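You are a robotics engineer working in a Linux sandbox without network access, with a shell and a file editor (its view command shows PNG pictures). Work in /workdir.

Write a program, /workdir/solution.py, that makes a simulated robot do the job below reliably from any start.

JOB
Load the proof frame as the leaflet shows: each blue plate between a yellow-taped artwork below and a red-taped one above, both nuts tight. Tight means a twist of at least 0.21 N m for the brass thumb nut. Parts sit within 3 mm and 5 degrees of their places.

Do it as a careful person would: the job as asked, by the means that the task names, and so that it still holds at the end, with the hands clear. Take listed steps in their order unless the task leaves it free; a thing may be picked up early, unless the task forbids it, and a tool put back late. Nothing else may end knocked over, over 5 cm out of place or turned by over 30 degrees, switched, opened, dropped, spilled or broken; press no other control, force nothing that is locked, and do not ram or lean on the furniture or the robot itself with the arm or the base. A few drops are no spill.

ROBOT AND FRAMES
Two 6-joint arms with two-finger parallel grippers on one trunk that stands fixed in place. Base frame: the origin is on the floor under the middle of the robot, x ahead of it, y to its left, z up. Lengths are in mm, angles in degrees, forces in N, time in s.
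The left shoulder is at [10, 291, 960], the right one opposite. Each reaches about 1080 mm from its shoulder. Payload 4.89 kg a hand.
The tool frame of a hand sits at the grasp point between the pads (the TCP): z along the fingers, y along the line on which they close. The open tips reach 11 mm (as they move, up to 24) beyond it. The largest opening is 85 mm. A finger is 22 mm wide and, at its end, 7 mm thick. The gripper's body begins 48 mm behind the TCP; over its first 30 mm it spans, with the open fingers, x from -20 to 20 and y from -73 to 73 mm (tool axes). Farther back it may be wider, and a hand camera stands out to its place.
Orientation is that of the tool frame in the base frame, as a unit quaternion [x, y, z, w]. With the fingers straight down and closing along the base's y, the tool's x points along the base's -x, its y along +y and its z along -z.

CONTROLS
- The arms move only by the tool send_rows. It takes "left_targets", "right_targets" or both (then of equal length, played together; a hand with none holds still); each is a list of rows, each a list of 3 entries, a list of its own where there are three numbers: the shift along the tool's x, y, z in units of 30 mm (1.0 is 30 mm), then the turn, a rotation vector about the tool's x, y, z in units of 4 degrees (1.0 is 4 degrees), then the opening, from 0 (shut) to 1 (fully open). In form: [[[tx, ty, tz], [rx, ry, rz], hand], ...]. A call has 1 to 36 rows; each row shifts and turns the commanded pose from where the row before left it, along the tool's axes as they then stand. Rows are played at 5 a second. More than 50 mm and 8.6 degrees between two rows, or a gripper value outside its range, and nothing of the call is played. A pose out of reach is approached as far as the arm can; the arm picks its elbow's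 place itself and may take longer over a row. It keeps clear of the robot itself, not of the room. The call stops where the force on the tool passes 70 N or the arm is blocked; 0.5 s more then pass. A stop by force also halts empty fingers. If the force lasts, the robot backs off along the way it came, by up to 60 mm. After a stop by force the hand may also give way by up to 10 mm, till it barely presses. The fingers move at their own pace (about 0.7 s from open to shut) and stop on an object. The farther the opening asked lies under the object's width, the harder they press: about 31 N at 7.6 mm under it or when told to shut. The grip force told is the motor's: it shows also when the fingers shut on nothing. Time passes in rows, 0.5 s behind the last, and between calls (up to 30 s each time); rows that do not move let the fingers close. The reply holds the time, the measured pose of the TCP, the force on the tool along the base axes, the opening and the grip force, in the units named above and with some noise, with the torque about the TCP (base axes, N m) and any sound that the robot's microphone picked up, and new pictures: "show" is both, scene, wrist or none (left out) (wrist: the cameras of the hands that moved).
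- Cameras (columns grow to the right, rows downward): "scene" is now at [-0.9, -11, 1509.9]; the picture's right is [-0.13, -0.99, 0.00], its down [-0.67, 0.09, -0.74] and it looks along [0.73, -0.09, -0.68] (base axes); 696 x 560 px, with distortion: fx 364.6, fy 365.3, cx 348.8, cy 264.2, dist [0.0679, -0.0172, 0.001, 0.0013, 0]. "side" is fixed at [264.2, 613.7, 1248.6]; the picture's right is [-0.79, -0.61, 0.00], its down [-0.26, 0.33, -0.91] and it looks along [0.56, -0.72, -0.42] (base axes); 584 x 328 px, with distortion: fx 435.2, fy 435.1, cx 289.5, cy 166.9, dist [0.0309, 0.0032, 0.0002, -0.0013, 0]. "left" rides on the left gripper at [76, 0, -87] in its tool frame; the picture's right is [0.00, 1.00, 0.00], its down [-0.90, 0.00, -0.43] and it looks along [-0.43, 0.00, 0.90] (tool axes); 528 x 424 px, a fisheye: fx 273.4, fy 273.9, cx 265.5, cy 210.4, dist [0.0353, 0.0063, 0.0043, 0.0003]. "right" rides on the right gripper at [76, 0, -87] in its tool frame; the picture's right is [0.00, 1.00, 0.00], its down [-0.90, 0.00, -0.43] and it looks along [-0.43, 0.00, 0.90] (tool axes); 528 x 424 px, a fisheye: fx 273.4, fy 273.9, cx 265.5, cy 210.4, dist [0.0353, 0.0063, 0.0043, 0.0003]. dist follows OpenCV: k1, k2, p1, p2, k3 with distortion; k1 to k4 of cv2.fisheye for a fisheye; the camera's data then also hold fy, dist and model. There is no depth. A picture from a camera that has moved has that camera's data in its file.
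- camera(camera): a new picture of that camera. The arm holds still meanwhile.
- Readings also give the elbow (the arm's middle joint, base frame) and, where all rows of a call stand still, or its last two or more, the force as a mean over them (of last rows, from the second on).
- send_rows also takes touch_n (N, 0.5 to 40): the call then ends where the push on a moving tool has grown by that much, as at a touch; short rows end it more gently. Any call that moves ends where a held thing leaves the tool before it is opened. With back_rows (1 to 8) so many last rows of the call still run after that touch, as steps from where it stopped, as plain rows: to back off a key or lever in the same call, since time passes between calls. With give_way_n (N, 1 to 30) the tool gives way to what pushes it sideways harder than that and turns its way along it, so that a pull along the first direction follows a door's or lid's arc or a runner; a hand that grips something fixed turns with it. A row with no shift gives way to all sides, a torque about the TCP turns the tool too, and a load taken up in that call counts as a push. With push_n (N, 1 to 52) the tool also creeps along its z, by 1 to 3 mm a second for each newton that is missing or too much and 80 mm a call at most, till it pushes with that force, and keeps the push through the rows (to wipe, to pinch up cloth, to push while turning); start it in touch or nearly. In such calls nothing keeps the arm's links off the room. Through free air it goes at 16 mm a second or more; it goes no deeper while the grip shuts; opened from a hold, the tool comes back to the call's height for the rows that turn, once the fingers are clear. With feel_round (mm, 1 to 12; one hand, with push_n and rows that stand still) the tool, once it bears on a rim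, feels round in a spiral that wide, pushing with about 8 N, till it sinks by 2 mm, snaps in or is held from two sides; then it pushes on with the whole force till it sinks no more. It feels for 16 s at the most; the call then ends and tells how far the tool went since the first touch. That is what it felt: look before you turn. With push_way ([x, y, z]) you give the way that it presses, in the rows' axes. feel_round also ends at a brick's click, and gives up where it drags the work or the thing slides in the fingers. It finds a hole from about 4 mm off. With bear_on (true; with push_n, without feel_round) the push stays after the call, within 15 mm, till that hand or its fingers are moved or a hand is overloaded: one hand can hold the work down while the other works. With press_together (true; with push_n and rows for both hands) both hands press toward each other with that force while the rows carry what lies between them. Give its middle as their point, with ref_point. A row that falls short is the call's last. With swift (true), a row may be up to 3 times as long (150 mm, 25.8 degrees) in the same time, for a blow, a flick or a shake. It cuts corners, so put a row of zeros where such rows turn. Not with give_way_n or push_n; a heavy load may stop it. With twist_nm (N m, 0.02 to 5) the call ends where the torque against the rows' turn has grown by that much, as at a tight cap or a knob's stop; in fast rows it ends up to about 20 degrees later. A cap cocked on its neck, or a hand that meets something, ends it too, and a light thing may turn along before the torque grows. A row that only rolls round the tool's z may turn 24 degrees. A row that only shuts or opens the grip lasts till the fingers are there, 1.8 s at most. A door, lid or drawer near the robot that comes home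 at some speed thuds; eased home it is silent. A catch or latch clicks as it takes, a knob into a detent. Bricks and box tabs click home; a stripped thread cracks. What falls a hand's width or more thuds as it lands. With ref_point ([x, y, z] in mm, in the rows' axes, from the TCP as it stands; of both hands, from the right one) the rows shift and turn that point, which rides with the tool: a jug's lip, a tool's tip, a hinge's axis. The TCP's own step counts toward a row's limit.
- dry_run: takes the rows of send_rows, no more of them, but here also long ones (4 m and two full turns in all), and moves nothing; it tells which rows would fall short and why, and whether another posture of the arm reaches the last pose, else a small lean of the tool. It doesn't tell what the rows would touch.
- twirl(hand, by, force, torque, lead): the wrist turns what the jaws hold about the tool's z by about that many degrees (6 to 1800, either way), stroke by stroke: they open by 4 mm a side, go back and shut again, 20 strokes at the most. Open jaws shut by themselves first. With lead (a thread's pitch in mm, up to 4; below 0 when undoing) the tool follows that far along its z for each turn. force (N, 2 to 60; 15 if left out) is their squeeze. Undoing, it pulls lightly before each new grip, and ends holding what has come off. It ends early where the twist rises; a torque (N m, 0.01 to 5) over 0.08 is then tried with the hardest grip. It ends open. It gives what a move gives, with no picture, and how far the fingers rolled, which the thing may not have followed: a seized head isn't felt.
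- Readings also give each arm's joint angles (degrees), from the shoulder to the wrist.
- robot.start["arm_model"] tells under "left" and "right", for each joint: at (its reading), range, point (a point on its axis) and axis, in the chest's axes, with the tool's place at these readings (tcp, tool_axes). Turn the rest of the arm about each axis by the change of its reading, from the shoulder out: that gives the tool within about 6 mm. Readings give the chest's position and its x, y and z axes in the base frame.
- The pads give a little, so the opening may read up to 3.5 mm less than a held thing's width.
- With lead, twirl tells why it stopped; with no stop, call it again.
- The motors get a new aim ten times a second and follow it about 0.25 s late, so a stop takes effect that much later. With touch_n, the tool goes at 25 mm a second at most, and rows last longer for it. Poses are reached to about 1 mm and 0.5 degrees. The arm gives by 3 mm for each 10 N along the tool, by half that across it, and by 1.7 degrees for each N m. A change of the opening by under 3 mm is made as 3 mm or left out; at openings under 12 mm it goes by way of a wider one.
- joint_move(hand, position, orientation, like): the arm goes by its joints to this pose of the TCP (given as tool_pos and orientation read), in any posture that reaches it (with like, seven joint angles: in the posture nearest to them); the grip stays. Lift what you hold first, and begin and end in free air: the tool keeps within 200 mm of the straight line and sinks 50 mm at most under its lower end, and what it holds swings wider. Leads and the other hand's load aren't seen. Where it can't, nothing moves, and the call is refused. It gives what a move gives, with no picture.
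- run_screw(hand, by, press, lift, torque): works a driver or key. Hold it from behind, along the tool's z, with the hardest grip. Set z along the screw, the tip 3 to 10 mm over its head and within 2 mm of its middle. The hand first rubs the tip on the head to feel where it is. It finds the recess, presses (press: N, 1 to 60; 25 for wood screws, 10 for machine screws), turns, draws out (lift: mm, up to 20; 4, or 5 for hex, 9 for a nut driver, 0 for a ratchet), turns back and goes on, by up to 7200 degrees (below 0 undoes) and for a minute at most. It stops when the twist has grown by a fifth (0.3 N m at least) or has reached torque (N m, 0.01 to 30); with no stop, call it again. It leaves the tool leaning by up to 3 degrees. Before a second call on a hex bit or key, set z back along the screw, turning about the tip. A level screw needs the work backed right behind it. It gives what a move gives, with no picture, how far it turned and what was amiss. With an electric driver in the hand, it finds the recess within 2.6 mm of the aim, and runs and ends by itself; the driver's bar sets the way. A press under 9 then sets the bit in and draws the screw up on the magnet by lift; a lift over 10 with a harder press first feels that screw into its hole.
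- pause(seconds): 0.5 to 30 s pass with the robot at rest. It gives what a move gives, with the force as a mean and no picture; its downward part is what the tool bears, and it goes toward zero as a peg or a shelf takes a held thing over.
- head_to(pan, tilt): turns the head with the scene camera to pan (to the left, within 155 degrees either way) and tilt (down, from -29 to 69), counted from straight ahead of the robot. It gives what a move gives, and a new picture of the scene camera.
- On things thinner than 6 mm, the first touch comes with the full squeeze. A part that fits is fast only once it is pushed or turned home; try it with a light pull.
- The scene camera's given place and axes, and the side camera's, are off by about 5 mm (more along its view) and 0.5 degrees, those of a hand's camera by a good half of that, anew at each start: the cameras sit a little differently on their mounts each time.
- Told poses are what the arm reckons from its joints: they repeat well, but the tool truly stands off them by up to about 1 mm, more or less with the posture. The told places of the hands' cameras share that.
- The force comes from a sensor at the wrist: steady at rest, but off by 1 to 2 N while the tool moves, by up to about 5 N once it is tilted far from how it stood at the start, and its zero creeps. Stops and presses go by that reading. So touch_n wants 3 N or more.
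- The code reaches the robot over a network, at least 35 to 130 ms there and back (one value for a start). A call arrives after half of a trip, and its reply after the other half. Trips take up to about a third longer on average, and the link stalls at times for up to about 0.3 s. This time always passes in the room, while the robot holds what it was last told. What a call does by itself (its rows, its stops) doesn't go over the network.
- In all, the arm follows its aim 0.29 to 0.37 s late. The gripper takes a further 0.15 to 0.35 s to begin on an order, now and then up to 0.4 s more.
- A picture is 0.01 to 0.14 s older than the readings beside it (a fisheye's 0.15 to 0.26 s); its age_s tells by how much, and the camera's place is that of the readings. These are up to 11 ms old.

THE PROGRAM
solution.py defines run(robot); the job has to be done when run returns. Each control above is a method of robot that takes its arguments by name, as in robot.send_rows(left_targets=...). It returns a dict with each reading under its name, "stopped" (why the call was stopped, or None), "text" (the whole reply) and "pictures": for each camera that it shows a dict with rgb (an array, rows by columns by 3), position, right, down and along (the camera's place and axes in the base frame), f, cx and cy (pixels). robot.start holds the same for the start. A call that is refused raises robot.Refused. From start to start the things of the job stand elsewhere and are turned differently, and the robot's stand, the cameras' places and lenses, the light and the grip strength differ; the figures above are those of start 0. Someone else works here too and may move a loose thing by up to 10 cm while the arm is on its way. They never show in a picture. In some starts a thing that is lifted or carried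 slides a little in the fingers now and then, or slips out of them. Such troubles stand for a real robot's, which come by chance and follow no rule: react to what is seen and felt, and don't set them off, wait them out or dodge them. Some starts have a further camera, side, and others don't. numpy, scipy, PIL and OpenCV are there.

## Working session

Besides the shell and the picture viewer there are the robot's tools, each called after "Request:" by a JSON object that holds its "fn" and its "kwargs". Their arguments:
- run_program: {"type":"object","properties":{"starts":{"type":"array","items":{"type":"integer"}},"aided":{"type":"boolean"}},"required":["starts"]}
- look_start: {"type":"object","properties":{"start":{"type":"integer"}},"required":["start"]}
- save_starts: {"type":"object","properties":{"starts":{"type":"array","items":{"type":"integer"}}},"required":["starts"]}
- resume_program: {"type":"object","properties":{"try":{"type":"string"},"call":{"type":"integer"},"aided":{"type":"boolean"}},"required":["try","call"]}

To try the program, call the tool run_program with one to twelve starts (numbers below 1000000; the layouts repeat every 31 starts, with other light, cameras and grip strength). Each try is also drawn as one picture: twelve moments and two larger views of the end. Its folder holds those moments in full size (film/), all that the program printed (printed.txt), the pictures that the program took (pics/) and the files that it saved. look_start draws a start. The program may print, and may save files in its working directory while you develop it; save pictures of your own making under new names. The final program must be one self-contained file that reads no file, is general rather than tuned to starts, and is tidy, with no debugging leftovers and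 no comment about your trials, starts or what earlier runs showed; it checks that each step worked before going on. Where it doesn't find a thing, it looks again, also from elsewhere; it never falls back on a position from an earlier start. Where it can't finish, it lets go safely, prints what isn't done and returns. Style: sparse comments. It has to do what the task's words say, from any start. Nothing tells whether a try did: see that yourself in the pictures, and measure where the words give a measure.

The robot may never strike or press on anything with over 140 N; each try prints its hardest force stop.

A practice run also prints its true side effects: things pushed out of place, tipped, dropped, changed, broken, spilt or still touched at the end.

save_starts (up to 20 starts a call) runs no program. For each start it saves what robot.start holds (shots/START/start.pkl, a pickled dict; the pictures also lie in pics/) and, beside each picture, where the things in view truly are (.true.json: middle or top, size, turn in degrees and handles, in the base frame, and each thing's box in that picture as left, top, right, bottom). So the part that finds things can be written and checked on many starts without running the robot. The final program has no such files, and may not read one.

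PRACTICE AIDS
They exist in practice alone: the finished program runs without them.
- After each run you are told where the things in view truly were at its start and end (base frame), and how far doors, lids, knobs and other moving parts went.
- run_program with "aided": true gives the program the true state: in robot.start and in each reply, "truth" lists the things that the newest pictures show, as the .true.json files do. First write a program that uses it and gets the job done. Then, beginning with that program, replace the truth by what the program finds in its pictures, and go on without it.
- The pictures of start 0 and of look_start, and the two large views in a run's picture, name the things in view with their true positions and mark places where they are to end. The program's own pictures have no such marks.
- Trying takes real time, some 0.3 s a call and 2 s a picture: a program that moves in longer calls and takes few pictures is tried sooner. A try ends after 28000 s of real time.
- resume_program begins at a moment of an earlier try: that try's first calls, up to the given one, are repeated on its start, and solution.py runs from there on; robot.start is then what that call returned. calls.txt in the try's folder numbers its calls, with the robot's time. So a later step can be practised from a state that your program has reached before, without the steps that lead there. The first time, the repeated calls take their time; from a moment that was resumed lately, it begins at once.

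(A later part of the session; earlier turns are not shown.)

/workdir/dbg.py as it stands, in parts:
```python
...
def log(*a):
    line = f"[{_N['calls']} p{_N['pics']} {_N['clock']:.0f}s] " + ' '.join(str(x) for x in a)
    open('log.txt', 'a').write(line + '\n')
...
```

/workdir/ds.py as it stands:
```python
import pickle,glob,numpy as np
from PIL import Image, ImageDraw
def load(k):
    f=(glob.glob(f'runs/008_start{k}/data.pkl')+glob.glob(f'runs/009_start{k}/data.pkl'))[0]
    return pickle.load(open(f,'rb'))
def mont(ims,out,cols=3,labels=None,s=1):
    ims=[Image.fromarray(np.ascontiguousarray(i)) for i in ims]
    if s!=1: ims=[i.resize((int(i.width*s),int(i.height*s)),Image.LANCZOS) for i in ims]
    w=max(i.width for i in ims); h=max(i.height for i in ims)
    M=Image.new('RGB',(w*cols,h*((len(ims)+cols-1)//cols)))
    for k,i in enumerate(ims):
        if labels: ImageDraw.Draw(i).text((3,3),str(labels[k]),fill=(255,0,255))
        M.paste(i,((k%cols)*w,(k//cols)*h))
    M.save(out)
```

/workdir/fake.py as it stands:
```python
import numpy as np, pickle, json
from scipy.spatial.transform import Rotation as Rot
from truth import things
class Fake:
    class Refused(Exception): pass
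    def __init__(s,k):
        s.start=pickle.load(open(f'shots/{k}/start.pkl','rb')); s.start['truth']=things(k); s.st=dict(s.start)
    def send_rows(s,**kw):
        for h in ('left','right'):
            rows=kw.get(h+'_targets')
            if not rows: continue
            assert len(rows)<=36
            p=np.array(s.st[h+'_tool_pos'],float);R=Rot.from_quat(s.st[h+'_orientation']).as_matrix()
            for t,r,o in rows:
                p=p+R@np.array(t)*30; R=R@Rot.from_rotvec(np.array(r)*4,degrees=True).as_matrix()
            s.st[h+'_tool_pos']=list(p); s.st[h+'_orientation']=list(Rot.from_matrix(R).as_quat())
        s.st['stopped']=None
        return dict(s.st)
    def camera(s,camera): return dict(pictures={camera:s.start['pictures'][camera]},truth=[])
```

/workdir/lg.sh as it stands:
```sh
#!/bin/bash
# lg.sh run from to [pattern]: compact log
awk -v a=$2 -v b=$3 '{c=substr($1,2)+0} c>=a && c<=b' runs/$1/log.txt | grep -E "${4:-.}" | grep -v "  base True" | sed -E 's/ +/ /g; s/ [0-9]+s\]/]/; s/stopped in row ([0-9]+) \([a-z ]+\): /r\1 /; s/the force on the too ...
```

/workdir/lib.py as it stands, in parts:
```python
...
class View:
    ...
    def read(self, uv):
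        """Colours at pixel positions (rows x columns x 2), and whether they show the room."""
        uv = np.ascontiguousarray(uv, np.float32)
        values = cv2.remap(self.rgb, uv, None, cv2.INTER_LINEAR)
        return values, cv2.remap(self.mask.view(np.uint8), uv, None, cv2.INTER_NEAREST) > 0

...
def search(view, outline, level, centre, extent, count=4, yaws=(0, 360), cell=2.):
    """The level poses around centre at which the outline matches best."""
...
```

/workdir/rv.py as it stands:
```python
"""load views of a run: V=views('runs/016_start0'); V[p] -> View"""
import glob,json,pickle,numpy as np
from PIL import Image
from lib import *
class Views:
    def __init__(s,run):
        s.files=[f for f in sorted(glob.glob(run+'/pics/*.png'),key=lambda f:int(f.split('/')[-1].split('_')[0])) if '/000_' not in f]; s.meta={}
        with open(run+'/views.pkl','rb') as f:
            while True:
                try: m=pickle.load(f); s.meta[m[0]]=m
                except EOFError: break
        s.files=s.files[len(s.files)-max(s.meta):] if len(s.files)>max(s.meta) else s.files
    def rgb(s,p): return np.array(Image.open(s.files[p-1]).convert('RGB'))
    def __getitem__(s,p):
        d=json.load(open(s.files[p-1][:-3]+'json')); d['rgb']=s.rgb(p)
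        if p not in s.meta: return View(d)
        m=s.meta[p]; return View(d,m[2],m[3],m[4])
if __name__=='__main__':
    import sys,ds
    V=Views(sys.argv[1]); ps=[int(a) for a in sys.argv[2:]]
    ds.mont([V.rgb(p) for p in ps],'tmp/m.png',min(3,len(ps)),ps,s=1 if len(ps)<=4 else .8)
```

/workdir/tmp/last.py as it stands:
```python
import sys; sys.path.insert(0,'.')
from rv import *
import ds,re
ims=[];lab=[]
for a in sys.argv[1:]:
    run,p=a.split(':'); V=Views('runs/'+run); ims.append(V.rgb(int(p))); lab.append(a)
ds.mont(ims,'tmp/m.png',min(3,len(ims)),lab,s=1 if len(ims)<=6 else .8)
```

```bash
cd /workdir && cat src/d_arm.py && cat dbg.py | head -120
```

```text
# ---------------------------------------------------------------- arms

class Trouble(Exception):
    """A step went wrong and may be tried again."""


def leaning(lean):
    """The turn that tips the wrist toward the horizontal vector lean by its length in degrees."""
    return turn([-lean[1], lean[0], 0])


def hand_pose(p, yaw=0., lean=(0, 0)):
    """At yaw 0 the jaws close along y and the camera is on the robot's side."""
    return pose(p, leaning(lean) @ turn([0, 0, yaw]) @ DOWN)


def yaw_and_lean(T):
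    back = -T[:3, 2]
    lean = back[:2] / (norm(back[:2]) + 1e-12) * np.degrees(np.arccos(np.clip(back[2], -1, 1)))
    return yaw_of(leaning(lean).T @ T[:3, :3] @ DOWN), lean


def wrist_of(T):
    return T[..., :3, 3] - 242 * T[..., :3, 2]


def spare_reach(hand, T, lift=0.):
    """How much farther the elbow could stretch at these tool poses."""
    d = wrist_of(T) + lift * UP - SHOULDER[hand]
    heading = np.arctan2(d[..., 1], d[..., 0]) + SIDE[hand] * np.arcsin(134 / np.maximum(norm(d[..., :2]), 135))
    ahead = np.stack([np.cos(heading), np.sin(heading), 0 * heading], -1)
    link = np.cross(np.cross(UP, ahead), T[..., :3, 2])
    link *= (np.sign((link * ahead).sum(-1)) / norm(link))[..., None]
    d = d - 100 * link
    return 812 - np.hypot((d * ahead).sum(-1), d[..., 2])


def grip_width(kind, hold):
    """The width between the jaws, which may also take a round part by its ends and a flat one by its faces."""
    _, width, height = SIZE[kind]
    if kind in ROUND:
        return height if abs(hold[2, 1]) > .7 else width
    return np.abs(hold[1:3, 1]) @ (width, height)


def by_faces(kind, hold):
    return kind not in ROUND and abs(hold[2, 1]) > .7


class Arm:
    """One arm: its readings, its moves and what it holds."""

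    def __init__(self, robot, hand):
        self.robot, self.hand = robot, hand
        self.update(robot.start)
        self.aim = self.T
        self.asked = min(self.opening, 85.)
        self.mount = inverse(self.T) @ camera_pose(robot.start['pictures'][hand])
        self.level = BENCH
        self.held = None
        self.hold = None

    def update(self, reply):
        def reading(name):
            return reply.get(f'{self.hand}_{name}')

        self.T = pose(reading('tool_pos'), Rotation.from_quat(reading('orientation')).as_matrix())
        self.opening, self.moment = reading('opening'), np.array(reading('moment'), float)
        joints = reading('joint angles')
        self.roll = SIDE[self.hand] * (joints[6] - joints[0])
        self.stopped = reply.get('stopped')

    def command(self, name, **arguments):
        reply = getattr(self.robot, name)(**arguments)
        self.update(reply)
        self.aim = self.T
        return reply

    def play(self, poses, openings=None, **options):
        """Sends the poses as rows. True if they ran to their end."""
        steps = list(zip(poses, [self.asked] * len(poses) if openings is None else openings))
        for first in range(0, len(steps), 36):
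            rows, aim = [], self.aim
            for T, self.asked in steps[first:first + 36]:
                step = inverse(aim) @ T
                rows.append([list(step[:3, 3] / 30), list(turn_vector(step[:3, :3]) / 4), self.asked / 85])
                aim = T
            self.command('send_rows', **{self.hand + '_targets': rows}, **options)
            if self.stopped:
                return False
            if 'push_n' not in options:
                error = inverse(aim) @ self.T
                share = 1. if norm(error[:3, 3]) > 3 else .25
                self.aim = nudge(aim, share * np.r_[error[:3, 3], turn_vector(error[:3, :3])])
        return True

    def path(self, goals, step=40., angle=8.):
        """Poses through the goals that keep a held thing level and never roll the wrist through its back side."""
        upright = np.eye(4)
        if self.holds_flat():
            upright = pose(R=self.hold[:3, :3].T @ turn([0, 0, yaw_and_lean(self.hold)[0]]) @ DOWN)
        start = self.aim[:3, 3]
        yaw0, lean0 = yaw_and_lean(self.aim @ upright)
        yaw0 = self.roll + wrap(yaw0 - self.roll)
        poses = []
        for goal in goals:
            yaw1, lean1 = yaw_and_lean(goal @ upright)
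            if abs(wrap(yaw1 - yaw0)) < 20:
                yaw1 = yaw0 + wrap(yaw1 - yaw0)
            shift = goal[:3, 3] - start
            n = int(max(norm(shift) / step, (abs(yaw1 - yaw0) + norm(lean1 - lean0)) / angle)) + 1
            poses += [hand_pose(start + s * shift, yaw0 + s * (yaw1 - yaw0), lean0 + s * (lean1 - lean0)) @ upright.T
                      for s in np.arange(1, n + 1) / n]
            start, yaw0, lean0 = goal[:3, 3], yaw1, lean1
        return poses

    def move(self, *goals, step=40., rest=0, **options):
        """A move through free air."""
        if not self.play(self.path(goals, step) + [goals[-1]] * rest, **options):
            raise Trouble(f'the {self.hand} arm {self.stopped}')

    def feel(self, goal, force=4., step=3.):
        """A slow move that ends at a touch. True if it touched."""
        return not self.play(self.path([goal], step, 2.), touch_n=force)

    def grip(self, opening, rows=3):
        self.play([self.aim] * rows, [float(np.clip(opening, 0, 85))] * rows)

    def press(self, force, rows=6, **options):
        """Pushes straight down."""
        self.play([self.aim] * rows, push_n=force, push_way=list(-self.aim[2, :3]), **options)

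    def look(self):
        picture = self.robot.camera(camera=self.hand)['pictures'][self.hand]
        return View(picture, self.T, self.mount, self.opening)

    def grips(self, width):
        return abs(self.opening - width) < 4.5

    def keeps_hold(self):
        return bool(self.held) and self.grips(grip_width(self.held.kind, self.hold))

    def holds_flat(self):
        """Whether a flat part is held by its edges with its face up."""
        return bool(self.held) and self.held.kind not in ROUND and self.hold[2, 2] < -.3

    def carried(self):
        """The pose of the held thing."""
        return self.T @ inverse(self.hold)

    def points(self):
        """Points all over the hand and its load, in the tool frame."""
        if not self.held:
            return gripper_points(56)
        load = block_points(Thing(self.held.kind, inverse(self.hold)).blocks())
        return np.vstack([gripper_points(round(self.opening)), load])

    def lowest(self, T):
        return (self.points() @ T[2, :3]).min() + T[2, 3]


import time as _time, traceback as _tb, pickle as _pk
np.set_printoptions(precision=1, suppress=True, linewidth=200)
_LOG = []
_N = {'calls': 0, 'pics': 0, 'clock': 0}
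def log(*a):
    line = f"[{_N['calls']} p{_N['pics']} {_N['clock']:.0f}s] " + ' '.join(str(x) for x in a)
    open('log.txt', 'a').write(line + '\n')
def _p(T): return f"{T[:3,3]} y{yaw_of(T):.1f} t{tilt_of(T):.1f}"
def _t(T):
    y, l = yaw_and_lean(T); return f"{T[:3,3]} y{y:.0f} l{l}"
class _Robot:
    def __init__(s, r): s.r = r; s.start = r.start; s.Refused = r.Refused
    def __getattr__(s, name):
        def call(**kw):
            rep = getattr(s.r, name)(**kw); _N['calls'] += 1; _N['clock'] = rep.get('clock', _N['clock'])
            _N['pics'] += len(rep.get('pictures') or {})
            if rep.get('pictures'): _N['truth'] = rep.get('truth')
            opts = {k: v for k, v in kw.items() if 'targets' not in k and k != 'push_way'}
            if rep.get('stopped') or name == 'twirl':
                h = kw.get('hand') or ('left' if 'left_targets' in kw else 'right')
                log('   ', name, opts, rep[h + '_tool_pos'], 'F', rep[h + '_force'], 'op', rep[h + '_opening'], str(rep.get('stopped'))[:110], rep.get('fingers rolled', ''))
            extra = [l for l in rep.get('text', '').split('\n') if any(w in l.lower() for w in ('sound', 'heard', 'thud', 'short', 'reach'))]
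            if extra: log('    TEXT', extra)
            return rep
        return call
def _wrap(cls, name, after=None, before=None):
    f = getattr(cls, name)
    def g(self, *a, **k):
        if before: log(before(self, *a, **k))
        r = f(self, *a, **k)
        if after:
            s = after(self, r, *a, **k)
            if s: log(s)
        return r
    setattr(cls, name, g)
_refit = refit
_QUIET = [0]
def refit(views, kind, T, reaches=(8, 4, 2)):
    r = _refit(views, kind, T, reaches)
    if not _QUIET[0]:
        d = inverse(T) @ r[0]; log('  refit', kind, _p(r[0]), 'd', d[:3, 3], turn_vector(d[:3, :3]), round(r[1], 2))
    return r
_find = find
def find(view, kind, *a, **k):
    _QUIET[0] += 1; r = _find(view, kind, *a, **k); _QUIET[0] -= 1
    if r and (_N['calls'] > 45 or kind in ('base', 'lid', 'holder')): log('  find', kind, [f'{_p(T)} s{s:.2f}' for T, s in r])
    return r
_wrap(Bench, 'calibrate', lambda s, r: f'calibrated {s.arm.hand} {s.arm.mount[:3,3]} base {_p(s.base.T)}')
_wrap(Bench, 'survey', lambda s, r: 'survey ' + '; '.join(f'{t.kind} {_p(t.T)}' for t in s.fixtures + s.loose if t.kind != 'pin'))
_wrap(Bench, 'check_base', lambda s, r, *v: f'  base {r} {_p(s.base.T)}')
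_wrap(Bench, 'find_base', lambda s, r: f'  find_base {_p(s.base.T)}')
_wrap(Bench, 'sweep', None, lambda s, *a: f'SWEEP {a}')
_wrap(Job, 'plan', lambda s, g, t, seat: 'NO PLAN' if not g else f'PUSH{"-DRAG" * bool(g.presses)} {t.kind} {_p(t.T)} -> {g.hand} {_t(g.tools[0])} goal {_p(g.goal)}' if isinstance(g, Push) else f'plan {t.kind} {_p(t.T)} -> {g.hand} c{g.cost:.0f} {_t(g.tool)} o{g.opening:.0f} hold{g.hold[:3,3]} goal {_p(g.goal)} end {_t(g.goal @ g.hold)}')
_wrap(Bench, 'look_round', lambda s, r, t: f'  look_round {t.kind} {r} {middle_of(t)} axis {t.T[:3,2]*10}')
_wrap(Bench, 'count_pins', lambda s, r: f'  count_pins {len(s.known("pin"))}')
_locate = locate
def locate(*a):
    r = _locate(*a); log('  locate', a[1], _p(r[0]), round(r[1], 2)); return r
_likeliest = likeliest
def likeliest(*a):
    r = _likeliest(*a); log('  likeliest', a[1], [(g[0].round().tolist(), g[1].round(1).tolist()) for g in r]); return r
_wrap(Job, 'take', lambda s, r, t, seat: f'  took {t.kind} op {s.arm.opening} hold {s.arm.hold[:3,3]}')
_wrap(Job, 'set_aside', None, lambda s, *a: 'SET ASIDE')
_wrap(Job, 'recover', None, lambda s, *a: 'RECOVER')
def _ins(s, r, seat, g):
    if not s.arm.held: return
    e = inverse(g.goal) @ s.arm.carried(); return f'  insert {r} err {e[:3,3]} {turn_vector(e[:3,:3])}'
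_wrap(Job, 'insert', _ins)
_wrap(Job, 'lies_right', lambda s, r, t, seat: f'  lies_right {t.kind} {r} {(inverse(s.base.T @ seat) @ t.T)[:3,3]}')
_wrap(Job, 'wrench', lambda s, r, T, tw: f'  wrench {tw} {r} z {s.arm.T[2,3]:.1f}')
_wrap(Job, 'nut_gap', lambda s, r, seat: f'  nut gap {r:.1f}')
def _lk(s, v):
    with open('views.pkl', 'ab') as f: _pk.dump((_N['pics'], s.hand, s.T, s.mount, s.opening, s.held and s.held.kind, s.hold), f)
_wrap(Arm, 'look', _lk)
def _save(s, step, *a):
    th = lambda t: (t.kind, t.T)
    st = dict(call=_N['calls'], hand=s.arm.hand, arms={h: (a.mount, a.level, a.asked) for h, a in s.arms.items()}, base=s.base.T, fixtures=[th(t) for t in s.fixtures],
              loose=[th(t) for t in s.loose], seated=s.seated, tight=s.tight, wall=s.wall, front=s.front, looks=[(h, v.tool) for h, v in s.lookouts])
    with open('states.pkl', 'ab') as f: _pk.dump(st, f)
    return f'== {step.__name__} {a[0] if isinstance(a[0], str) else a[0][:3, 3]}'
_wrap(Job, 'attempt', None, _save)
def _restore(robot, folder, call):
    with open(f'/workdir/{folder}/states.pkl', 'rb') as f:
        st = _pk.load(f)
        while st['call'] != call: st = _pk.load(f)
    robot.start['pictures'] = {h: robot.r.camera(camera=h)['pictures'][h] for h in HANDS}
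    j = Job(robot); _N['calls'] = call + 2; _N['pics'] = 2
    for h, a in j.arms.items(): a.mount, a.level, a.asked = st['arms'][h]
    j.arm = j.arms[st['hand']]; j.base = Thing('base', st['base'])
    j.fixtures, j.loose = ([Thing(*t) for t in st[k]] for k in ('fixtures', 'loose'))
    j.holder = [t for t in j.fixtures if t.kind == 'holder'][0]
    j.seated, j.tight, j.wall, j.front = st['seated'], st['tight'], st['wall'], st['front']
    import types
    j.lookouts = [(h, types.SimpleNamespace(tool=T)) for h, T in st.get('looks', [])]
    j.last_seen = j.base.T[:3, 3]
    return j
_T = Trouble.__init__
def _ti(self, *a): log('TROUBLE', *a); _T(self, *a)
Trouble.__init__ = _ti
_run = run
def run(robot):
    t0 = _time.time()
    try: _run(_Robot(robot))
    except Exception: log(_tb.format_exc()); raise
    finally: log('end', round(_time.time() - t0), 'cpu', round(_time.process_time()))
```

```bash
cd /workdir && grep -l "thud" runs/*/log.txt | wc -l; python - <<'E'
import glob,re
for f in sorted(glob.glob('runs/*/log.txt')):
    L=open(f).read().splitlines()
    kind=None; ev=[]
    for i,l in enumerate(L):
        m=re.search(r'took (\w+)',l)
        if m: kind=m.group(1)
        if 'left the tool' in l and 'send_rows' in l or 'INJECT' in l or 'slipped out' in l:
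            pos=re.search(r'\[(\d+\.\d), (-?\d+\.\d), (\d+\.\d)\]',l)
            thud=[k.split('TEXT')[1] for k in L[i:i+8] if 'thud' in k]
            if kind in('pin','nut','meter'): ev.append((l.split()[0][1:],kind,pos.groups() if pos else l[-60:],thud))
    if ev:
        p=open(f.replace('log.txt','printed.txt')).read().strip().splitlines()
        print(f.split('/')[1], p[-1][:50] if p else '')
        for e in ev: print('     ',*e)
E
```

```text
2
024_start9 The frame is loaded and both nuts are tight.
      280 nut ('798.3', '-257.7', '849.4') []
033_start1 Not done: 1 x register pin, 2 x thumb nut
      66 pin [66 p22 141s] INJECTED DROP pin [ 790.1 -269.7  832.8] []
      210 pin [210 p55 429s] INJECTED DROP pin [745.6 -79.  829.3] []
      338 pin [338 p84 674s] INJECTED DROP pin [781.8  40.4 832.3] []
033_start10 The frame is loaded and both nuts are tight.
      75 pin [75 p24 170s] INJECTED DROP pin [ 701.2 -108.4  829.1] []
      111 pin [111 p32 249s] INJECTED DROP pin [ 843.9 -215.4  830.4] []
      255 pin [255 p65 525s] INJECTED DROP pin [811.6 -17.5 840.2] []
      381 nut [381 p94 768s] INJECTED DROP nut [ 719.  -202.3  842. ] []
      419 nut [419 p101 834s] INJECTED DROP nut [ 839.3 -363.9  855.6] []
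033_start11 Not done: 1 x register pin, 2 x thumb nut
      95 pin [95 p28 200s] INJECTED DROP pin [ 784.5 -313.9  831.1] []
      187 pin [187 p53 363s] INJECTED DROP pin [ 850.  -125.2  839.8] []
033_start8 The frame is loaded and both nuts are tight.
      78 pin [78 p24 175s] INJECTED DROP pin [ 759.8 -191.3  831.6] []
      196 pin [196 p53 424s] INJECTED DROP pin [797.7 -82.5 829.8] []
      323 pin [323 p82 678s] INJECTED DROP pin [791.2  13.3 838.7] []
      450 nut [450 p111 926s] INJECTED DROP nut [825.4  40.4 855.3] []
      520 nut [520 p126 1050s] INJECTED DROP nut [ 763.8 -322.7  855.2] []
034_start12 Not done: 1 x yellow-taped artwork, 2 x blue plate
      48 meter ('833.0', '-156.3', '821.5') []
      145 pin ('803.7', '-3.0', '834.4') []
      253 pin ('808.1', '-2.7', '831.8') []
035_start5 The frame is loaded and both nuts are tight.
      48 meter ('770.5', '-193.3', '821.8') []
055_start69 The frame is loaded and both nuts are tight.
      117 pin ('780.2', '0.2', '838.7') []
      174 pin ('676.8', '63.5', '801.0') []
      467 nut ('706.0', '-195.9', '841.4') []
055_start74 The frame is loaded and both nuts are tight.
      283 nut ('674.1', '-326.8', '842.8') []
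059_start100 The frame is loaded and both nuts are tight.
      83 pin ('823.4', '-191.5', '829.9') []
059_start93 The frame is loaded and both nuts are tight.
      65 pin ('791.3', '-342.0', '829.6') []
059_start97 Not done: 4 x register pin, 2 x yellow-taped artwo
      65 pin ('846.1', '-289.1', '832.7') []
062_start132 The frame is loaded and both nuts are tight.
      65 pin ('771.6', '-280.7', '830.6') []
064_start127 The frame is loaded and both nuts are tight.
      332 nut ('757.6', '16.6', '850.6') []
064_start163 The frame is loaded and both nuts are tight.
      70 pin ('747.7', '-221.2', '827.3') []
065_start164 The frame is loaded and both nuts are tight.
      86 pin ('828.4', '-58.5', '831.2') []
      172 pin ('725.0', '-35.7', '809.4') []
065_start170 Not done: 3 x register pin, 2 x yellow-taped artwo
      86 pin ('732.6', '-259.6', '828.0') []
      182 pin ('716.2', '-248.1', '806.7') [" ['heard: thud, thud']"]
      654 pin ('693.3', '-290.8', '856.5') []
```

```bash
cd /workdir && cat inject.py; cat tmp/cfg.py
```

```text
# test harness: lets held things fall
_rng = None; _TAKES = collections.Counter(); _ARMED = [None]
_take0 = Job.take
def _take(self, thing, seat):
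    global _rng
    if _rng is None: _rng = np.random.default_rng(int(self.base.T[0, 3] * 10 + self.base.T[1, 3]) + _SEED)
    key = thing.kind, len(self.open_seats(thing.kind)); _ARMED[0] = None
    drop = _TAKES[key] == 0 and _rng.random() < _CHANCE.get(thing.kind, 0)
    _TAKES[key] += 1
    _take0(self, thing, seat)
    if drop: _ARMED[0] = 'lift' if _rng.random() < .15 else 'carry'
Job.take = _take
_move0 = Arm.move
def _move(self, *goals, step=40., rest=0, **options):
    if _ARMED[0] and self.held:
        way = self.path(goals, step); far = apart(way[-1], self.aim) > 40
        if far or _ARMED[0] == 'lift':
            k = int(_rng.uniform(0, len(way) - .5)) if _ARMED[0] == 'carry' else 0
            _ARMED[0] = None; way = (way + [way[-1]] * 4)[:k + 4]; asked = self.asked
            self.play(way, [asked] * k + [min(85, self.opening + 20)] * 4); self.grip(0, 5)
            log('INJECTED DROP', self.held.kind, self.T[:3, 3])
            raise Trouble('dropped')
    return _move0(self, *goals, step=step, rest=rest, **options)
Arm.move = _move
if _KINDS:
    for _k in list(SEATS):
        if _k not in _KINDS: SEATS[_k] = []
    Job.slack_nuts = lambda s: []

_SEED = 2; _CHANCE = {'yellow': .8, 'blue': .8, 'red': .8, 'lid': 1}; _KINDS = ('meter', 'pin', 'yellow', 'blue', 'red', 'lid')
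```

```bash
cd /workdir && for s in 95 97 101 106; do echo $s; head -3 runs/059_start$s/printed.txt | cut -c1-150; done; ls runs | awk -F_ '{print $1}' | uniq -c | tr '\n' ' '; echo; for r in runs/06[0-5]*; do echo "$r $(tail -1 $r/printed.txt | cut -c1-40) $(grep -c Trying $r/printed.txt) $(grep -c 'left the tool' $r/printed.txt)"; done | grep -v " 0 0$"
```

```text
95
Trying again: the register pin is not in its seat
Trying again: the register pin is not where it was
Trying again: a register pin is nowhere in sight
97
Trying again: the right arm stopped in row 23 (right hand): the held thing left the tool; the commanded pose is now the measured one
Trying again: something is in the way of the fingers
Trying again: a register pin is nowhere in sight
101
Trying again: the register pin is not in its seat
Trying again: the register pin is not where it was
Trying again: a register pin is nowhere in sight
106
Trying again: the register pin is not in its seat
Trying again: the register pin is not where it was
Trying again: the grip missed the register pin
      1 002       1 003       1 004       1 005       1 006       8 007       1 008       6 009       1 010       1 011       1 012       1 013       1 014       1 015       2 016       4 017       1 018       1 019       1 020       1 021       6 022       1 023       6 024       1 025       1 026       1 027       1 028       1 029       1 030       1 031       1 032       4 033       8 034       4 035       1 036       1 037       1 038       1 039       1 040       1 041       1 042       1 043       1 044       1 045       1 046       1 047       1 048       1 049       1 050       1 051       1 052       1 053       1 054       6 055       1 056       1 057       1 058      12 059       1 060       1 061      12 062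       1 063      12 064      12 065 
runs/062_start125 Not done: 4 x register pin, 2 x yellow-t 17 0
runs/062_start127 Not done: 1 x lid, 2 x thumb nut, tighte 8 3
runs/062_start128 The frame is loaded and both nuts are ti 2 2
runs/062_start132 The frame is loaded and both nuts are ti 1 1
runs/062_start137 The frame is loaded and both nuts are ti 1 0
runs/062_start139 The frame is loaded and both nuts are ti 1 1
runs/064_start125 The frame is loaded and both nuts are ti 1 0
runs/064_start127 The frame is loaded and both nuts are ti 1 1
runs/064_start133 The frame is loaded and both nuts are ti 1 0
runs/064_start138 The frame is loaded and both nuts are ti 1 0
runs/064_start163 The frame is loaded and both nuts are ti 2 2
runs/065_start160 The frame is loaded and both nuts are ti 1 0
runs/065_start161 The frame is loaded and both nuts are ti 1 0
runs/065_start164 The frame is loaded and both nuts are ti 2 2
runs/065_start170 Not done: 3 x register pin, 2 x yellow-t 17 3
runs/065_start189 The frame is loaded and both nuts are ti 1 1
```

```bash
cd /workdir && python - <<'E'
import glob,re
# all real slips in whole unaided runs: kind, per-take statistics
import collections
takes=collections.Counter(); slips=collections.Counter(); per=[]
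for f in sorted(glob.glob('runs/0[56]*/log.txt')):
    L=open(f).read().splitlines()
    if any('INJECTED' in l for l in L) or not any('survey' in l for l in L): continue
    kind=None; n=0; s=0; out=[]
    for i,l in enumerate(L):
        m=re.search(r'took (\w+)',l)
        if m: kind=m.group(1); takes[kind]+=1; n+=1; t0=float(re.search(r' (\d+)s\]',l).group(1))
        if ('left the tool' in l and 'send_rows' in l) or 'slipped out' in l:
            slips[kind]+=1; s+=1; t=float(re.search(r' (\d+)s\]',l).group(1)); out.append(f'{kind}#{n}+{t-t0:.0f}s')
    if s: print(f.split('/')[1],n,out)
    per.append(s)
print(takes,slips,collections.Counter(per))
E
```

```text
055_start69 20 ['pin#5+3s', 'pin#6+9s', 'nut#17+2s']
055_start74 17 ['nut#13+1s']
059_start100 15 ['pin#3+3s', 'blue#10+102s', 'blue#10+136s']
059_start93 17 ['pin#2+4s', 'blue#11+2s', 'blue#11+33s', 'red#14+36s']
059_start97 6 ['pin#2+7s']
062_start127 34 ['yellow#6+3s', 'lid#15+85s', 'lid#20+85s']
062_start128 15 ['blue#8+39s', 'red#11+4s']
062_start132 16 ['pin#2+3s']
062_start139 15 ['yellow#7+38s']
064_start127 18 ['nut#15+4s']
064_start163 17 ['pin#2+3s', 'red#13+2s']
065_start164 19 ['pin#3+3s', 'pin#5+6s']
065_start170 6 ['pin#3+3s', 'pin#5+5s', 'pin#6+66s']
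065_start189 15 ['lid#13+36s']
Counter({'pin': 220, 'red': 105, 'nut': 99, 'yellow': 98, 'blue': 98, 'lid': 66, 'meter': 54}) Counter({'pin': 12, 'blue': 5, 'nut': 3, 'red': 3, 'lid': 3, 'yellow': 2}) Counter({0: 40, 1: 6, 3: 4, 2: 3, 4: 1})
```

```bash
cd /workdir && W=200 ./lg.sh 059_start97 55 300 | grep -v -E " (find|refit) (nut|yellow|blue|red) | find base|find_base" | head -50
```

```text
[56 p21] refit holder [699.5 -39.5 739.4] y89.9 t0 d [0.3 0.6 0 ] [ 0 0 0] 0.99
[56 p21] plan pin [ 699.3 -107 739.4] y89.9 t0 -> right c19 [ 707.3 -107 785.7] y0 l[0 0] o25 hold[ 8 0 46.3] goal [ 842.9 -296.7 752.4] y64.8 t0 end [ 846.3 -289.5 798.7] y65 l[0 0]
[63 p22] took pin op 8.1 hold [ 8.2 0 45.9]
[65 p22] {} [846.1, -289.1, 832.7] F [-0.3, 0.3, -0.2] op 0 r23 the held thing left the tool
[65 p22] TROUBLE the right arm r23 the held thing left the tool
[65 p22] RECOVER
[69 p23] == bring pin
[69 p23] SWEEP ('pin',)
[71 p24] refit holder [699.4 -39.6 739.4] y90.1 t0 d [-0.1 0.1 0 ] [0 0 0.2] 1.0
[71 p24] count_pins 3
[88 p32] likeliest pin [([784, -315, 757], [0.2, -1, 0]), ([779, -298, 770], [0, 0, 1]), ([664, -158, 757], [0, 0, 1]), ([694, -155, 744], [-0.2, -1, 0]), ([701, -118, 769], [0, 0, 1])]
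[100 p35] locate pin [ 778.9 -297.1 756.4] y-77.3 t90 0.14
[100 p35] look_round pin True [ 782.7 -313.6 756.4] axis [ 2.2 -9.8 0 ]
[100 p35] plan pin [ 778.9 -297.1 756.4] y-77.3 t90 -> right c37 [ 782.7 -313.6 777.9] y103 l[0 0] o25 hold[21.5 0 17 ] goal [ 740.9 -304.6 743.4] y-73.9 t90 end [ 728.9 -292.6 764.9] y-45 l[0 0]
[112 p38] locate pin [ 779.5 -297.1 756.4] y-79.1 t90 0.15
[112 p38] look_round pin True [ 782.7 -313.8 756.4] axis [ 1.9 -9.8 0 ]
[112 p38] plan pin [ 779.5 -297.1 756.4] y-79.1 t90 -> right c35 [ 784.2 -321.6 777.9] y101 l[0 0] o25 hold[21.5 0 25 ] goal [ 740.9 -304.6 743.4] y-73.9 t90 end [ 723.2 -287 764.9] y-45 l[0 0]
[116 p38] {'touch_n': 5} [783.6, -321.1, 790.8] F [-1.5, 0.8, -0.6] op 25.1 r8 touch
[116 p38] TROUBLE something is in the way of the fingers
[116 p38] RECOVER
[119 p39] == bring pin
[119 p39] SWEEP ('pin',)
[121 p40] refit holder [699.7 -39.5 739.4] y89.9 t0 d [ 0.2 -0.3 0 ] [ 0 0 -0.2] 0.99
[121 p40] count_pins 3
[138 p48] likeliest pin [([784, -315, 757], [0.2, -1, 0]), ([779, -298, 770], [0, 0, 1]), ([664, -158, 757], [0, 0, 1]), ([704, -118, 769], [0, 0, 1]), ([694, -153, 744], [0, -1, 0]), ([786, -333, 770
[150 p51] locate pin [ 782.2 -302.4 752.4] y0 t0 -0.04
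[150 p51] look_round pin False [ 778.9 -297.6 769.6] axis [ 0 0 10]
[162 p54] locate pin [ 665.9 -158.1 739.4] y0 t0 -0.09
[162 p54] look_round pin False [ 663.9 -157.6 756.6] axis [ 0 0 10]
[174 p57] locate pin [ 698 -113.9 751.4] y0 t0 -0.07
[174 p57] look_round pin False [ 703.9 -117.6 768.6] axis [ 0 0 10]
[174 p57] TROUBLE a register pin is nowhere in sight
[174 p57] RECOVER
[177 p58] == bring pin
[177 p58] SWEEP ('pin',)
[179 p59] refit holder [699.3 -39.7 739.4] y89.8 t0 d [-0.2 0.4 0 ] [ 0 0 -0.1] 0.98
[179 p59] count_pins 3
[196 p67] likeliest pin [([784, -315, 757], [0.2, -1, 0]), ([779, -298, 770], [0, 0, 1]), ([664, -158, 757], [0, 0, 1]), ([709, -110, 769], [0, 0, 1]), ([694, -155, 744], [-0.2, -1, 0]), ([796, -330, 
[208 p70] locate pin [ 686.8 -125.8 743.4] y1.1 t90 -0.0
[208 p70] look_round pin False [ 693.9 -155.1 743.6] axis [-1.7 -9.8 0 ]
[220 p73] locate pin [ 779.4 -297.1 756.4] y-78.4 t90 0.14
[220 p73] look_round pin True [ 782.8 -313.7 756.4] axis [ 2 -9.8 0 ]
[220 p73] plan pin [ 779.4 -297.1 756.4] y-78.4 t90 -> right c37 [ 784.4 -321.5 777.9] y-78 l[0 0] o25 hold[-21.5 0 25 ] goal [ 728.9 -309.6 743.4] y90 t90 end [ 728.9 -284.6 764.9] y90 l[0 0]
[232 p76] locate pin [ 779.4 -296.7 756.4] y-79 t90 0.16
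[232 p76] look_round pin True [ 782.6 -313.4 756.4] axis [ 1.9 -9.8 0 ]
[232 p76] plan pin [ 779.4 -296.7 756.4] y-79 t90 -> right c37 [ 784.2 -321.3 777.9] y-79 l[0 0] o25 hold[-21.5 0 25 ] goal [ 728.9 -309.6 743.4] y90 t90 end [ 728.9 -284.6 764.9] y90 l[0 0]
[236 p76] {'touch_n': 5} [784.9, -320.9, 793.6] F [0, 0.5, 1.5] op 25.7 r8 touch
[236 p76] TROUBLE something is in the way of the fingers
[236 p76] RECOVER
[239 p77] == bring pin
```

```bash
cd /workdir && ls -d runs/06[013]*; for r in runs/06[013]*; do tail -2 $r/printed.txt | cut -c1-150; done; W=200 ./lg.sh $(basename runs/060*) 0 400 | grep -v -E " (find|refit) (nut|yellow|blue|red) | find base|find_base" | head -30; python tmp/last.py 059_start97:36 059_start97:37 059_start97:38
```

```text
runs/060_start104
runs/061_start104
runs/063_start127
['1 x lid', '2 x thumb nut', 'tightening 2 x thumb nut']
['2 x thumb nut', 'tightening 2 x thumb nut']awk: fatal: cannot open file `runs/060_start104/log.txt' for reading: No such file or directory
```

View /workdir/tmp/m.png

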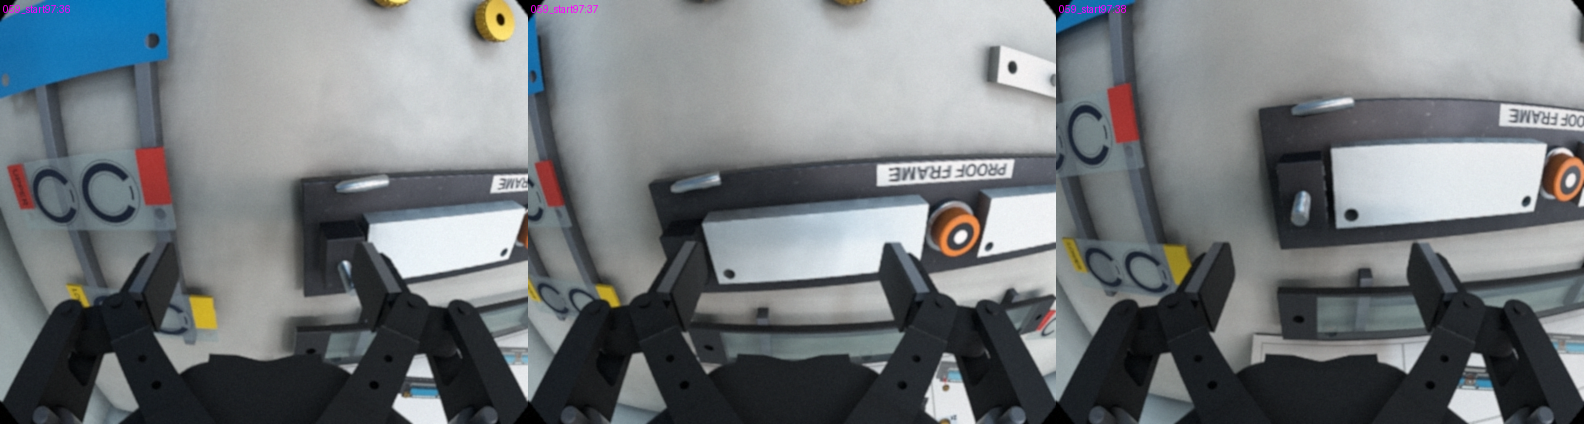

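```bash
cd /workdir && cat tmp/st.py; grep -n "def gripper_blocks" -A22 src/*.py; grep -n "def tip_length" -A5 src/*.py; W=220 ./lg.sh 059_start97 0 64 | grep -E "calib|survey"; diff <(sed -n '/def gripper_blocks/,/^$/p' runs/059_start97/solution.py) <(sed -n '/def gripper_blocks/,/^$/p' solution.py)
```

```text
import sys; sys.path.insert(0,'.')
from lib import *
import pickle
from fake import Fake
def restore(folder, call):
    with open(f'/workdir/runs/{folder}/states.pkl','rb') as f:
        st=pickle.load(f)
        while st['call']!=call: st=pickle.load(f)
    j=Job(Fake(0))
    for h,a in j.arms.items(): a.mount,a.level,a.asked=st['arms'][h]
    j.arm=j.arms[st['hand']]; j.base=Thing('base',st['base'])
    j.fixtures,j.loose=([Thing(*t) for t in st[k]] for k in ('fixtures','loose'))
    j.holder=[t for t in j.fixtures if t.kind=='holder'][0]
    j.seated,j.tight,j.wall,j.front=st['seated'],st['tight'],st['wall'],st['front']
    return j
src/b_view.py:9:def gripper_blocks(opening):
src/b_view.py-10-    """The gripper as blocks (the four corners of one end, then of the other) in the tool frame."""
src/b_view.py-11-    tip, w = tip_length(opening), opening / 2
src/b_view.py-12-
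src/b_view.py-13-    def block(*levels):
src/b_view.py-14-        return [(sx * x, y, z) for x, ys, z in levels for sx in (-1, 1) for y in ys]
src/b_view.py-15-
src/b_view.py-16-    blocks = [block((15, (-38, 38), -56), (37, (-38, 38), -70)), block((37, (-38, 38), -70), (38, (-42, 42), -140))]
src/b_view.py-17-    for s in (-1, 1):
src/b_view.py-18-        blocks.append(block((11, (s * w, s * (w + 7)), tip), (11, (s * w, s * (w + 7)), tip - 18)))
src/b_view.py-19-        blocks.append(block((11, (s * w, s * (w + 7)), tip - 18), (14, (s * w, s * (w + 22)), tip - 40)))
src/b_view.py-20-        blocks.append(block((16, (s * (w + 1), s * (w + 24)), tip - 41), (20, (s * 10, s * (45 + w * .6)), -66)))
src/b_view.py-21-    return [np.array(b, float) for b in blocks]
src/b_view.py-22-
src/b_view.py-23-
src/b_view.py-24-class View:
src/b_view.py-25-    """A picture, the pose of its camera and the pixels that show the room."""
src/b_view.py-26-
src/b_view.py-27-    def __init__(self, picture, tool=None, mount=None, opening=85):
src/b_view.py-28-        self.f = np.array([picture['f'], picture['fy']])
src/b_view.py-29-        self.centre = np.array([picture['cx'], picture['cy']])
src/b_view.py-30-        self.dist = np.array(picture['dist'], float)
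src/b_view.py-31-        self.fisheye = picture['model'] == 'fisheye'
src/b_view.py:4:def tip_length(opening):
src/b_view.py-5-    """How far the fingertips reach beyond the TCP."""
src/b_view.py-6-    return np.interp(opening, [0, 15, 29, 40, 56, 70, 85], [23.8, 24.2, 23.5, 22.5, 19.8, 16.2, 10.9])
src/b_view.py-7-
src/b_view.py-8-
src/b_view.py-9-def gripper_blocks(opening):
[13 p6] calibrated right [ 75.7 0.1 -92.5] base [ 814.1 -142.4 739.4] y-85.1 t0.0
[30 p14] calibrated left [ 78.3 0.7 -91.7] base [ 814.1 -142.6 739.6] y-85.1 t0.0
[34 p16] survey holder [700.1 -39.8 739.6] y89.9 t0.0; stand [ 940.2 -149.6 739.6] y-90.1 t0.0; leaflet [ 988.2 -149.7 739.6] y-90.1 t54.0; rack [ 805.2 -484.3 739.6] y-0.2 t0.0; rack [804.5 184.5 739.6] y-0.1 t0.0; lid 
```

```bash
cd /workdir && W=170 ./lg.sh 059_start97 239 480 | grep -E "plan pin|touch|TROUBLE|took|SET|insert|lies" | head -40; diff <(sed -n '/def descend/,/def touch_bench/p' runs/059_start97/solution.py) <(sed -n '/def descend/,/def touch_bench/p' solution.py); diff runs/059_start97/solution.py runs/062_start132/solution.py | grep -v "^[0-9-]" | cut -c1-150 | head -90
```

```text
[258 p86] likeliest pin [([784, -315, 757], [0.2, -1, 0]), ([779, -298, 770], [0, 0, 1]), ([664, -158, 757], [0, 0, 1]), ([694, -153, 744], [0, -1, 0]), ([709, -113, 769]
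[270 p89] plan pin [ 779.5 -296.7 756.4] y-79.1 t90 -> right c43 [ 781 -304.6 777.9] y101 l[0 0] o17 hold[21.5 0 8 ] goal [ 740.9 -304.6 743.4] y-73.9 t90 end [ 735.2 -29
[282 p92] plan pin [ 779.3 -297 756.4] y-78.7 t90 -> right c43 [ 780.8 -304.8 777.9] y101 l[0 0] o17 hold[21.5 0 8 ] goal [ 740.9 -304.6 743.4] y-73.9 t90 end [ 735.2 -29
[290 p93] took pin op 7.6 hold [20.9 0 8.1]
[290 p93] SET ASIDE
[292 p93] {'touch_n': 4} [735, -298.8, 763.9] F [0.1, 0.5, 1.1] op 7.6 r21 touch
[294 p93] plan pin [ 740.9 -304.6 743.4] y-73.9 t90 -> right c78 [ 717.8 -281.6 764.8] y-45 l[-28.3 28.3] o25 hold[21.5 0 32.6] goal [ 728.9 -292.6 739.4] y45 t0 end [ 74
[306 p96] plan pin [ 718.5 -282.4 743.4] y-43.4 t90 -> right c16 [ 736.7 -299.6 763.4] y-43 l[0 0] o25 hold[-20 0 25] goal [ 728.9 -279.6 743.4] y90 t90 end [ 728.9 -254.
[311 p96] {'touch_n': 3} [737, -299.2, 763.3] F [-0.1, 0, 0.8] op 25.1 r7 touch
[316 p97] took pin op 7.6 hold [-21.1 0 25.7]
[316 p97] SET ASIDE
[318 p97] {'touch_n': 4} [729.2, -253.9, 764.3] F [-0.5, 0.8, 0.5] op 7.6 r20 touch
[320 p97] plan pin [ 728.9 -279.6 743.4] y90 t90 -> right c71 [ 728.9 -245.2 764.1] y90 l[ 0 45] o25 hold[-20.7 0 34.4] goal [ 728.9 -292.6 739.4] y0 t0 end [ 708.1 -292.
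[332 p100] plan pin [ 729.1 -245.2 743.4] y-89.9 t90 -> right c84 [ 729.2 -274 765.8] y90 l[ 0 -30] o25 hold[22.5 0 28.7] goal [ 728.9 -262.6 739.4] y90 t0 end [ 728.9 -2
[337 p100] {'touch_n': 3} [729.2, -272.9, 766] F [-0.4, 1.6, 0.2] op 24.8 r7 touch
[342 p101] took pin op 7.6 hold [23.7 0 28.1]
[342 p101] SET ASIDE
[344 p101] {'touch_n': 4} [729.3, -239.3, 767.6] F [0.5, -0.8, 1.9] op 7.6 r21 touch
[346 p101] plan pin [ 728.9 -262.6 739.4] y90 t0 -> right c19 [ 736.9 -262.6 785.7] y0 l[0 0] o25 hold[ 8 0 46.3] goal [ 842.9 -296.7 752.4] y64.8 t0 end [ 846.3 -289.5 7
[358 p104] plan pin [ 729.4 -263.3 739.4] y0 t0 -> right c19 [ 737.4 -263.3 785.7] y0 l[0 0] o25 hold[ 8 0 46.3] goal [ 842.9 -296.7 752.4] y64.8 t0 end [ 846.3 -289.5 79
[366 p105] took pin op 7.6 hold [ 7.7 0 46 ]
[371 p106] {'touch_n': 4.5} [845.3, -288.6, 813.3] F [-0.2, 0.7, 0.4] op 7.6 r11 touch
[372 p106] insert True err [ 0.7 -0.6 -0.1] [0.2 0.6 0.2]
[375 p107] lies_right pin False [-0.5 0.2 -0.1]
[375 p107] TROUBLE the register pin is not in its seat
[377 p108] plan pin [ 843.6 -296.1 752.2] y80 t0.6 -> right c21 [ 847.8 -289 798.5] y60 l[0 0] o25 hold[ 7.8 0 46.4] goal [ 843.5 -296.6 752.4] y64.9 t0 end [ 846.8 -289.
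[388 p111] TROUBLE the register pin is not where it was
[410 p121] likeliest pin [([847, -298, 768], [-0.4, -0.6, 0.7]), ([664, -158, 757], [0, 0, 1]), ([859, -340, 750], [0.3, -0.9, -0.4]), ([694, -155, 744], [-0.2, -1, 0]), 
[446 p130] TROUBLE a register pin is nowhere in sight
[468 p140] likeliest pin [([844, -300, 786], [0, 0, 1]), ([664, -158, 757], [0, 0, 1]), ([854, -313, 765], [0.8, -0.4, -0.5]), ([694, -155, 744], [-0.2, -1, 0]), ([699, -
[475 p143] plan pin [ 842.1 -296.5 768.4] y0 t0 -> right c19 [ 849.8 -294.5 814.7] y15 l[0 0] o25 hold[ 8 0 46.3] goal [ 843.5 -296.6 752.4] y64.9 t0 end [ 846.9 -289.4 7
<     """Whether a pin stands in the dark hole whose mouth is at T."""
>     """Whether a pin stands in the dark hole whose mouth is at T. It hides the hole's bright far rim."""
>     x, y, _ = T[:3, 3] - view.T[:3, 3]
>     T = flat(*T[:3, 3], np.degrees(np.arctan2(y, x)))
<     rim, _ = view.colours(apply(T, circle(0, 0, 0, 6.8, DARK)[:, :3]))
<     return np.median(hole) > .45 * np.percentile(rim, 75)
>     rim, _ = view.colours(apply(T, circle(0, 0, 0, 5.5, DARK, count=9, span=(-40, 50))[:, :3]))
>     return np.median(hole) > .56 * np.percentile(rim, 25)
<     cost = (lean_cost(lean, R) + 2 * (6 - depth) + 1.2 * np.abs(x) + 6 * (play < 10) + 30 * by_ends
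>     cost = (lean_cost(lean, R) + 2 * (6 - depth) + 1.8 * np.abs(x) + 6 * (play < 10) + 30 * by_ends
< Push = collections.namedtuple('Push', 'hand tools goal lift')
> DRAG_SPOTS = list(itertools.product((0, -30, 30, -58, 58), (-16, 16)))
> Push = collections.namedtuple('Push', 'hand tools goal lift presses')
> def drags(T, thickness, obstacles):
>     """The same for a fingertip that presses on the sheet and draws it toward the robot."""
>     def overlap(T):
>         return (np.abs(apply(inverse(T), obstacles)[:, :2]) < (71, 29)).all(1).sum()
> 
>     for heading in range(100, 261, 20):
>         way = (shifted(T, turn([0, 0, heading]) @ (length, 0, 0)) for length in range(0, 121, 5))
>         way = list(itertools.takewhile(lambda later: overlap(later) <= overlap(T), way))
>         for count, spot in itertools.product(range(4, len(way) + 1, 3), DRAG_SPOTS):
>             yield flat(*spot, thickness, heading - yaw_of(T)), way[:count]
> 
> 
<     for lean, swing, flip in itertools.product((4, 22) if lift else (22, 30, 38), (0, -20, 20, -40, 40), (0, 180)):
>     for lean, swing, flip in itertools.product((4, 22) if lift else (22, 30, 38, 48), (0, -20, 20, -40, 40), (0, 180)):
<         """A push at a point of a sheet's edge that is at this height above the bench, or None."""
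<         points = np.array([way[0] @ point @ pose((-7, 0, 0))] + [T @ point for T in way])
<         for lift, hand in itertools.product((height - 3, height - .5, 0) if height > 5 else (0,), self.hands()):
>         """A push at a point on a sheet, or at one of its edge that is at this height above the bench, or None."""
>         presses = point[2, 3] > 0
>         points = np.array([way[0] @ point @ pose((0 if presses else -7, 0, 0))] + [T @ point for T in way])
>         lifts = (height - 3, height - .5, 0) if height > 5 and not presses else (0,)
>         for lift, hand in itertools.product(lifts, self.hands()):
<                     return Push(hand, tools, way[-1], lift)
>                     return Push(hand, tools, way[-1], lift, presses)
<             for point, way in slides(T, obstacles):
<                 T, onward = way[-1], cost + 30 + 1.5 * len(way)
>             moves = list(slides(T, obstacles))
>             if not first and tilt_of(lying) < 3:
>                 moves += drags(T, SIZE[thing.kind][2], obstacles)
>             for point, way in moves:
>                 T, onward = way[-1], cost + 30 + 1.5 * len(way) + 60 * (point[2, 3] > 0)
<         arm.play(arm.path(way, 7.5, 5.) + way[-1:], touch_n=12)
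>         options = {'push_n': 4, 'push_way': list(-arm.aim[2, :3])} if push.presses else {'touch_n': 12}
>         arm.play(arm.path(way, 7.5, 5.) + way[-1:], **options)
<             return is_filled(self.arm.look(), raised(T, 16))
>             mouth = raised(T, 16)
>             return is_filled(self.arm.look(), mouth) or any(
>                 is_filled(self.look_from(mouth[:3, 3] + 90 * UP, yaw, most_lean=30), mouth) for yaw in (0, -60, 60))
< _wrap(Job, 'plan', lambda s, g, t, seat: 'NO PLAN' if not g else f'PUSH {t.kind} {_p(t.T)} -> {g.hand} {_t(g.tools[0])} goal {_p(g.goal)}' if isinst
> _wrap(Job, 'plan', lambda s, g, t, seat: 'NO PLAN' if not g else f'PUSH{"-DRAG" * bool(g.presses)} {t.kind} {_p(t.T)} -> {g.hand} {_t(g.tools[0])} g
```

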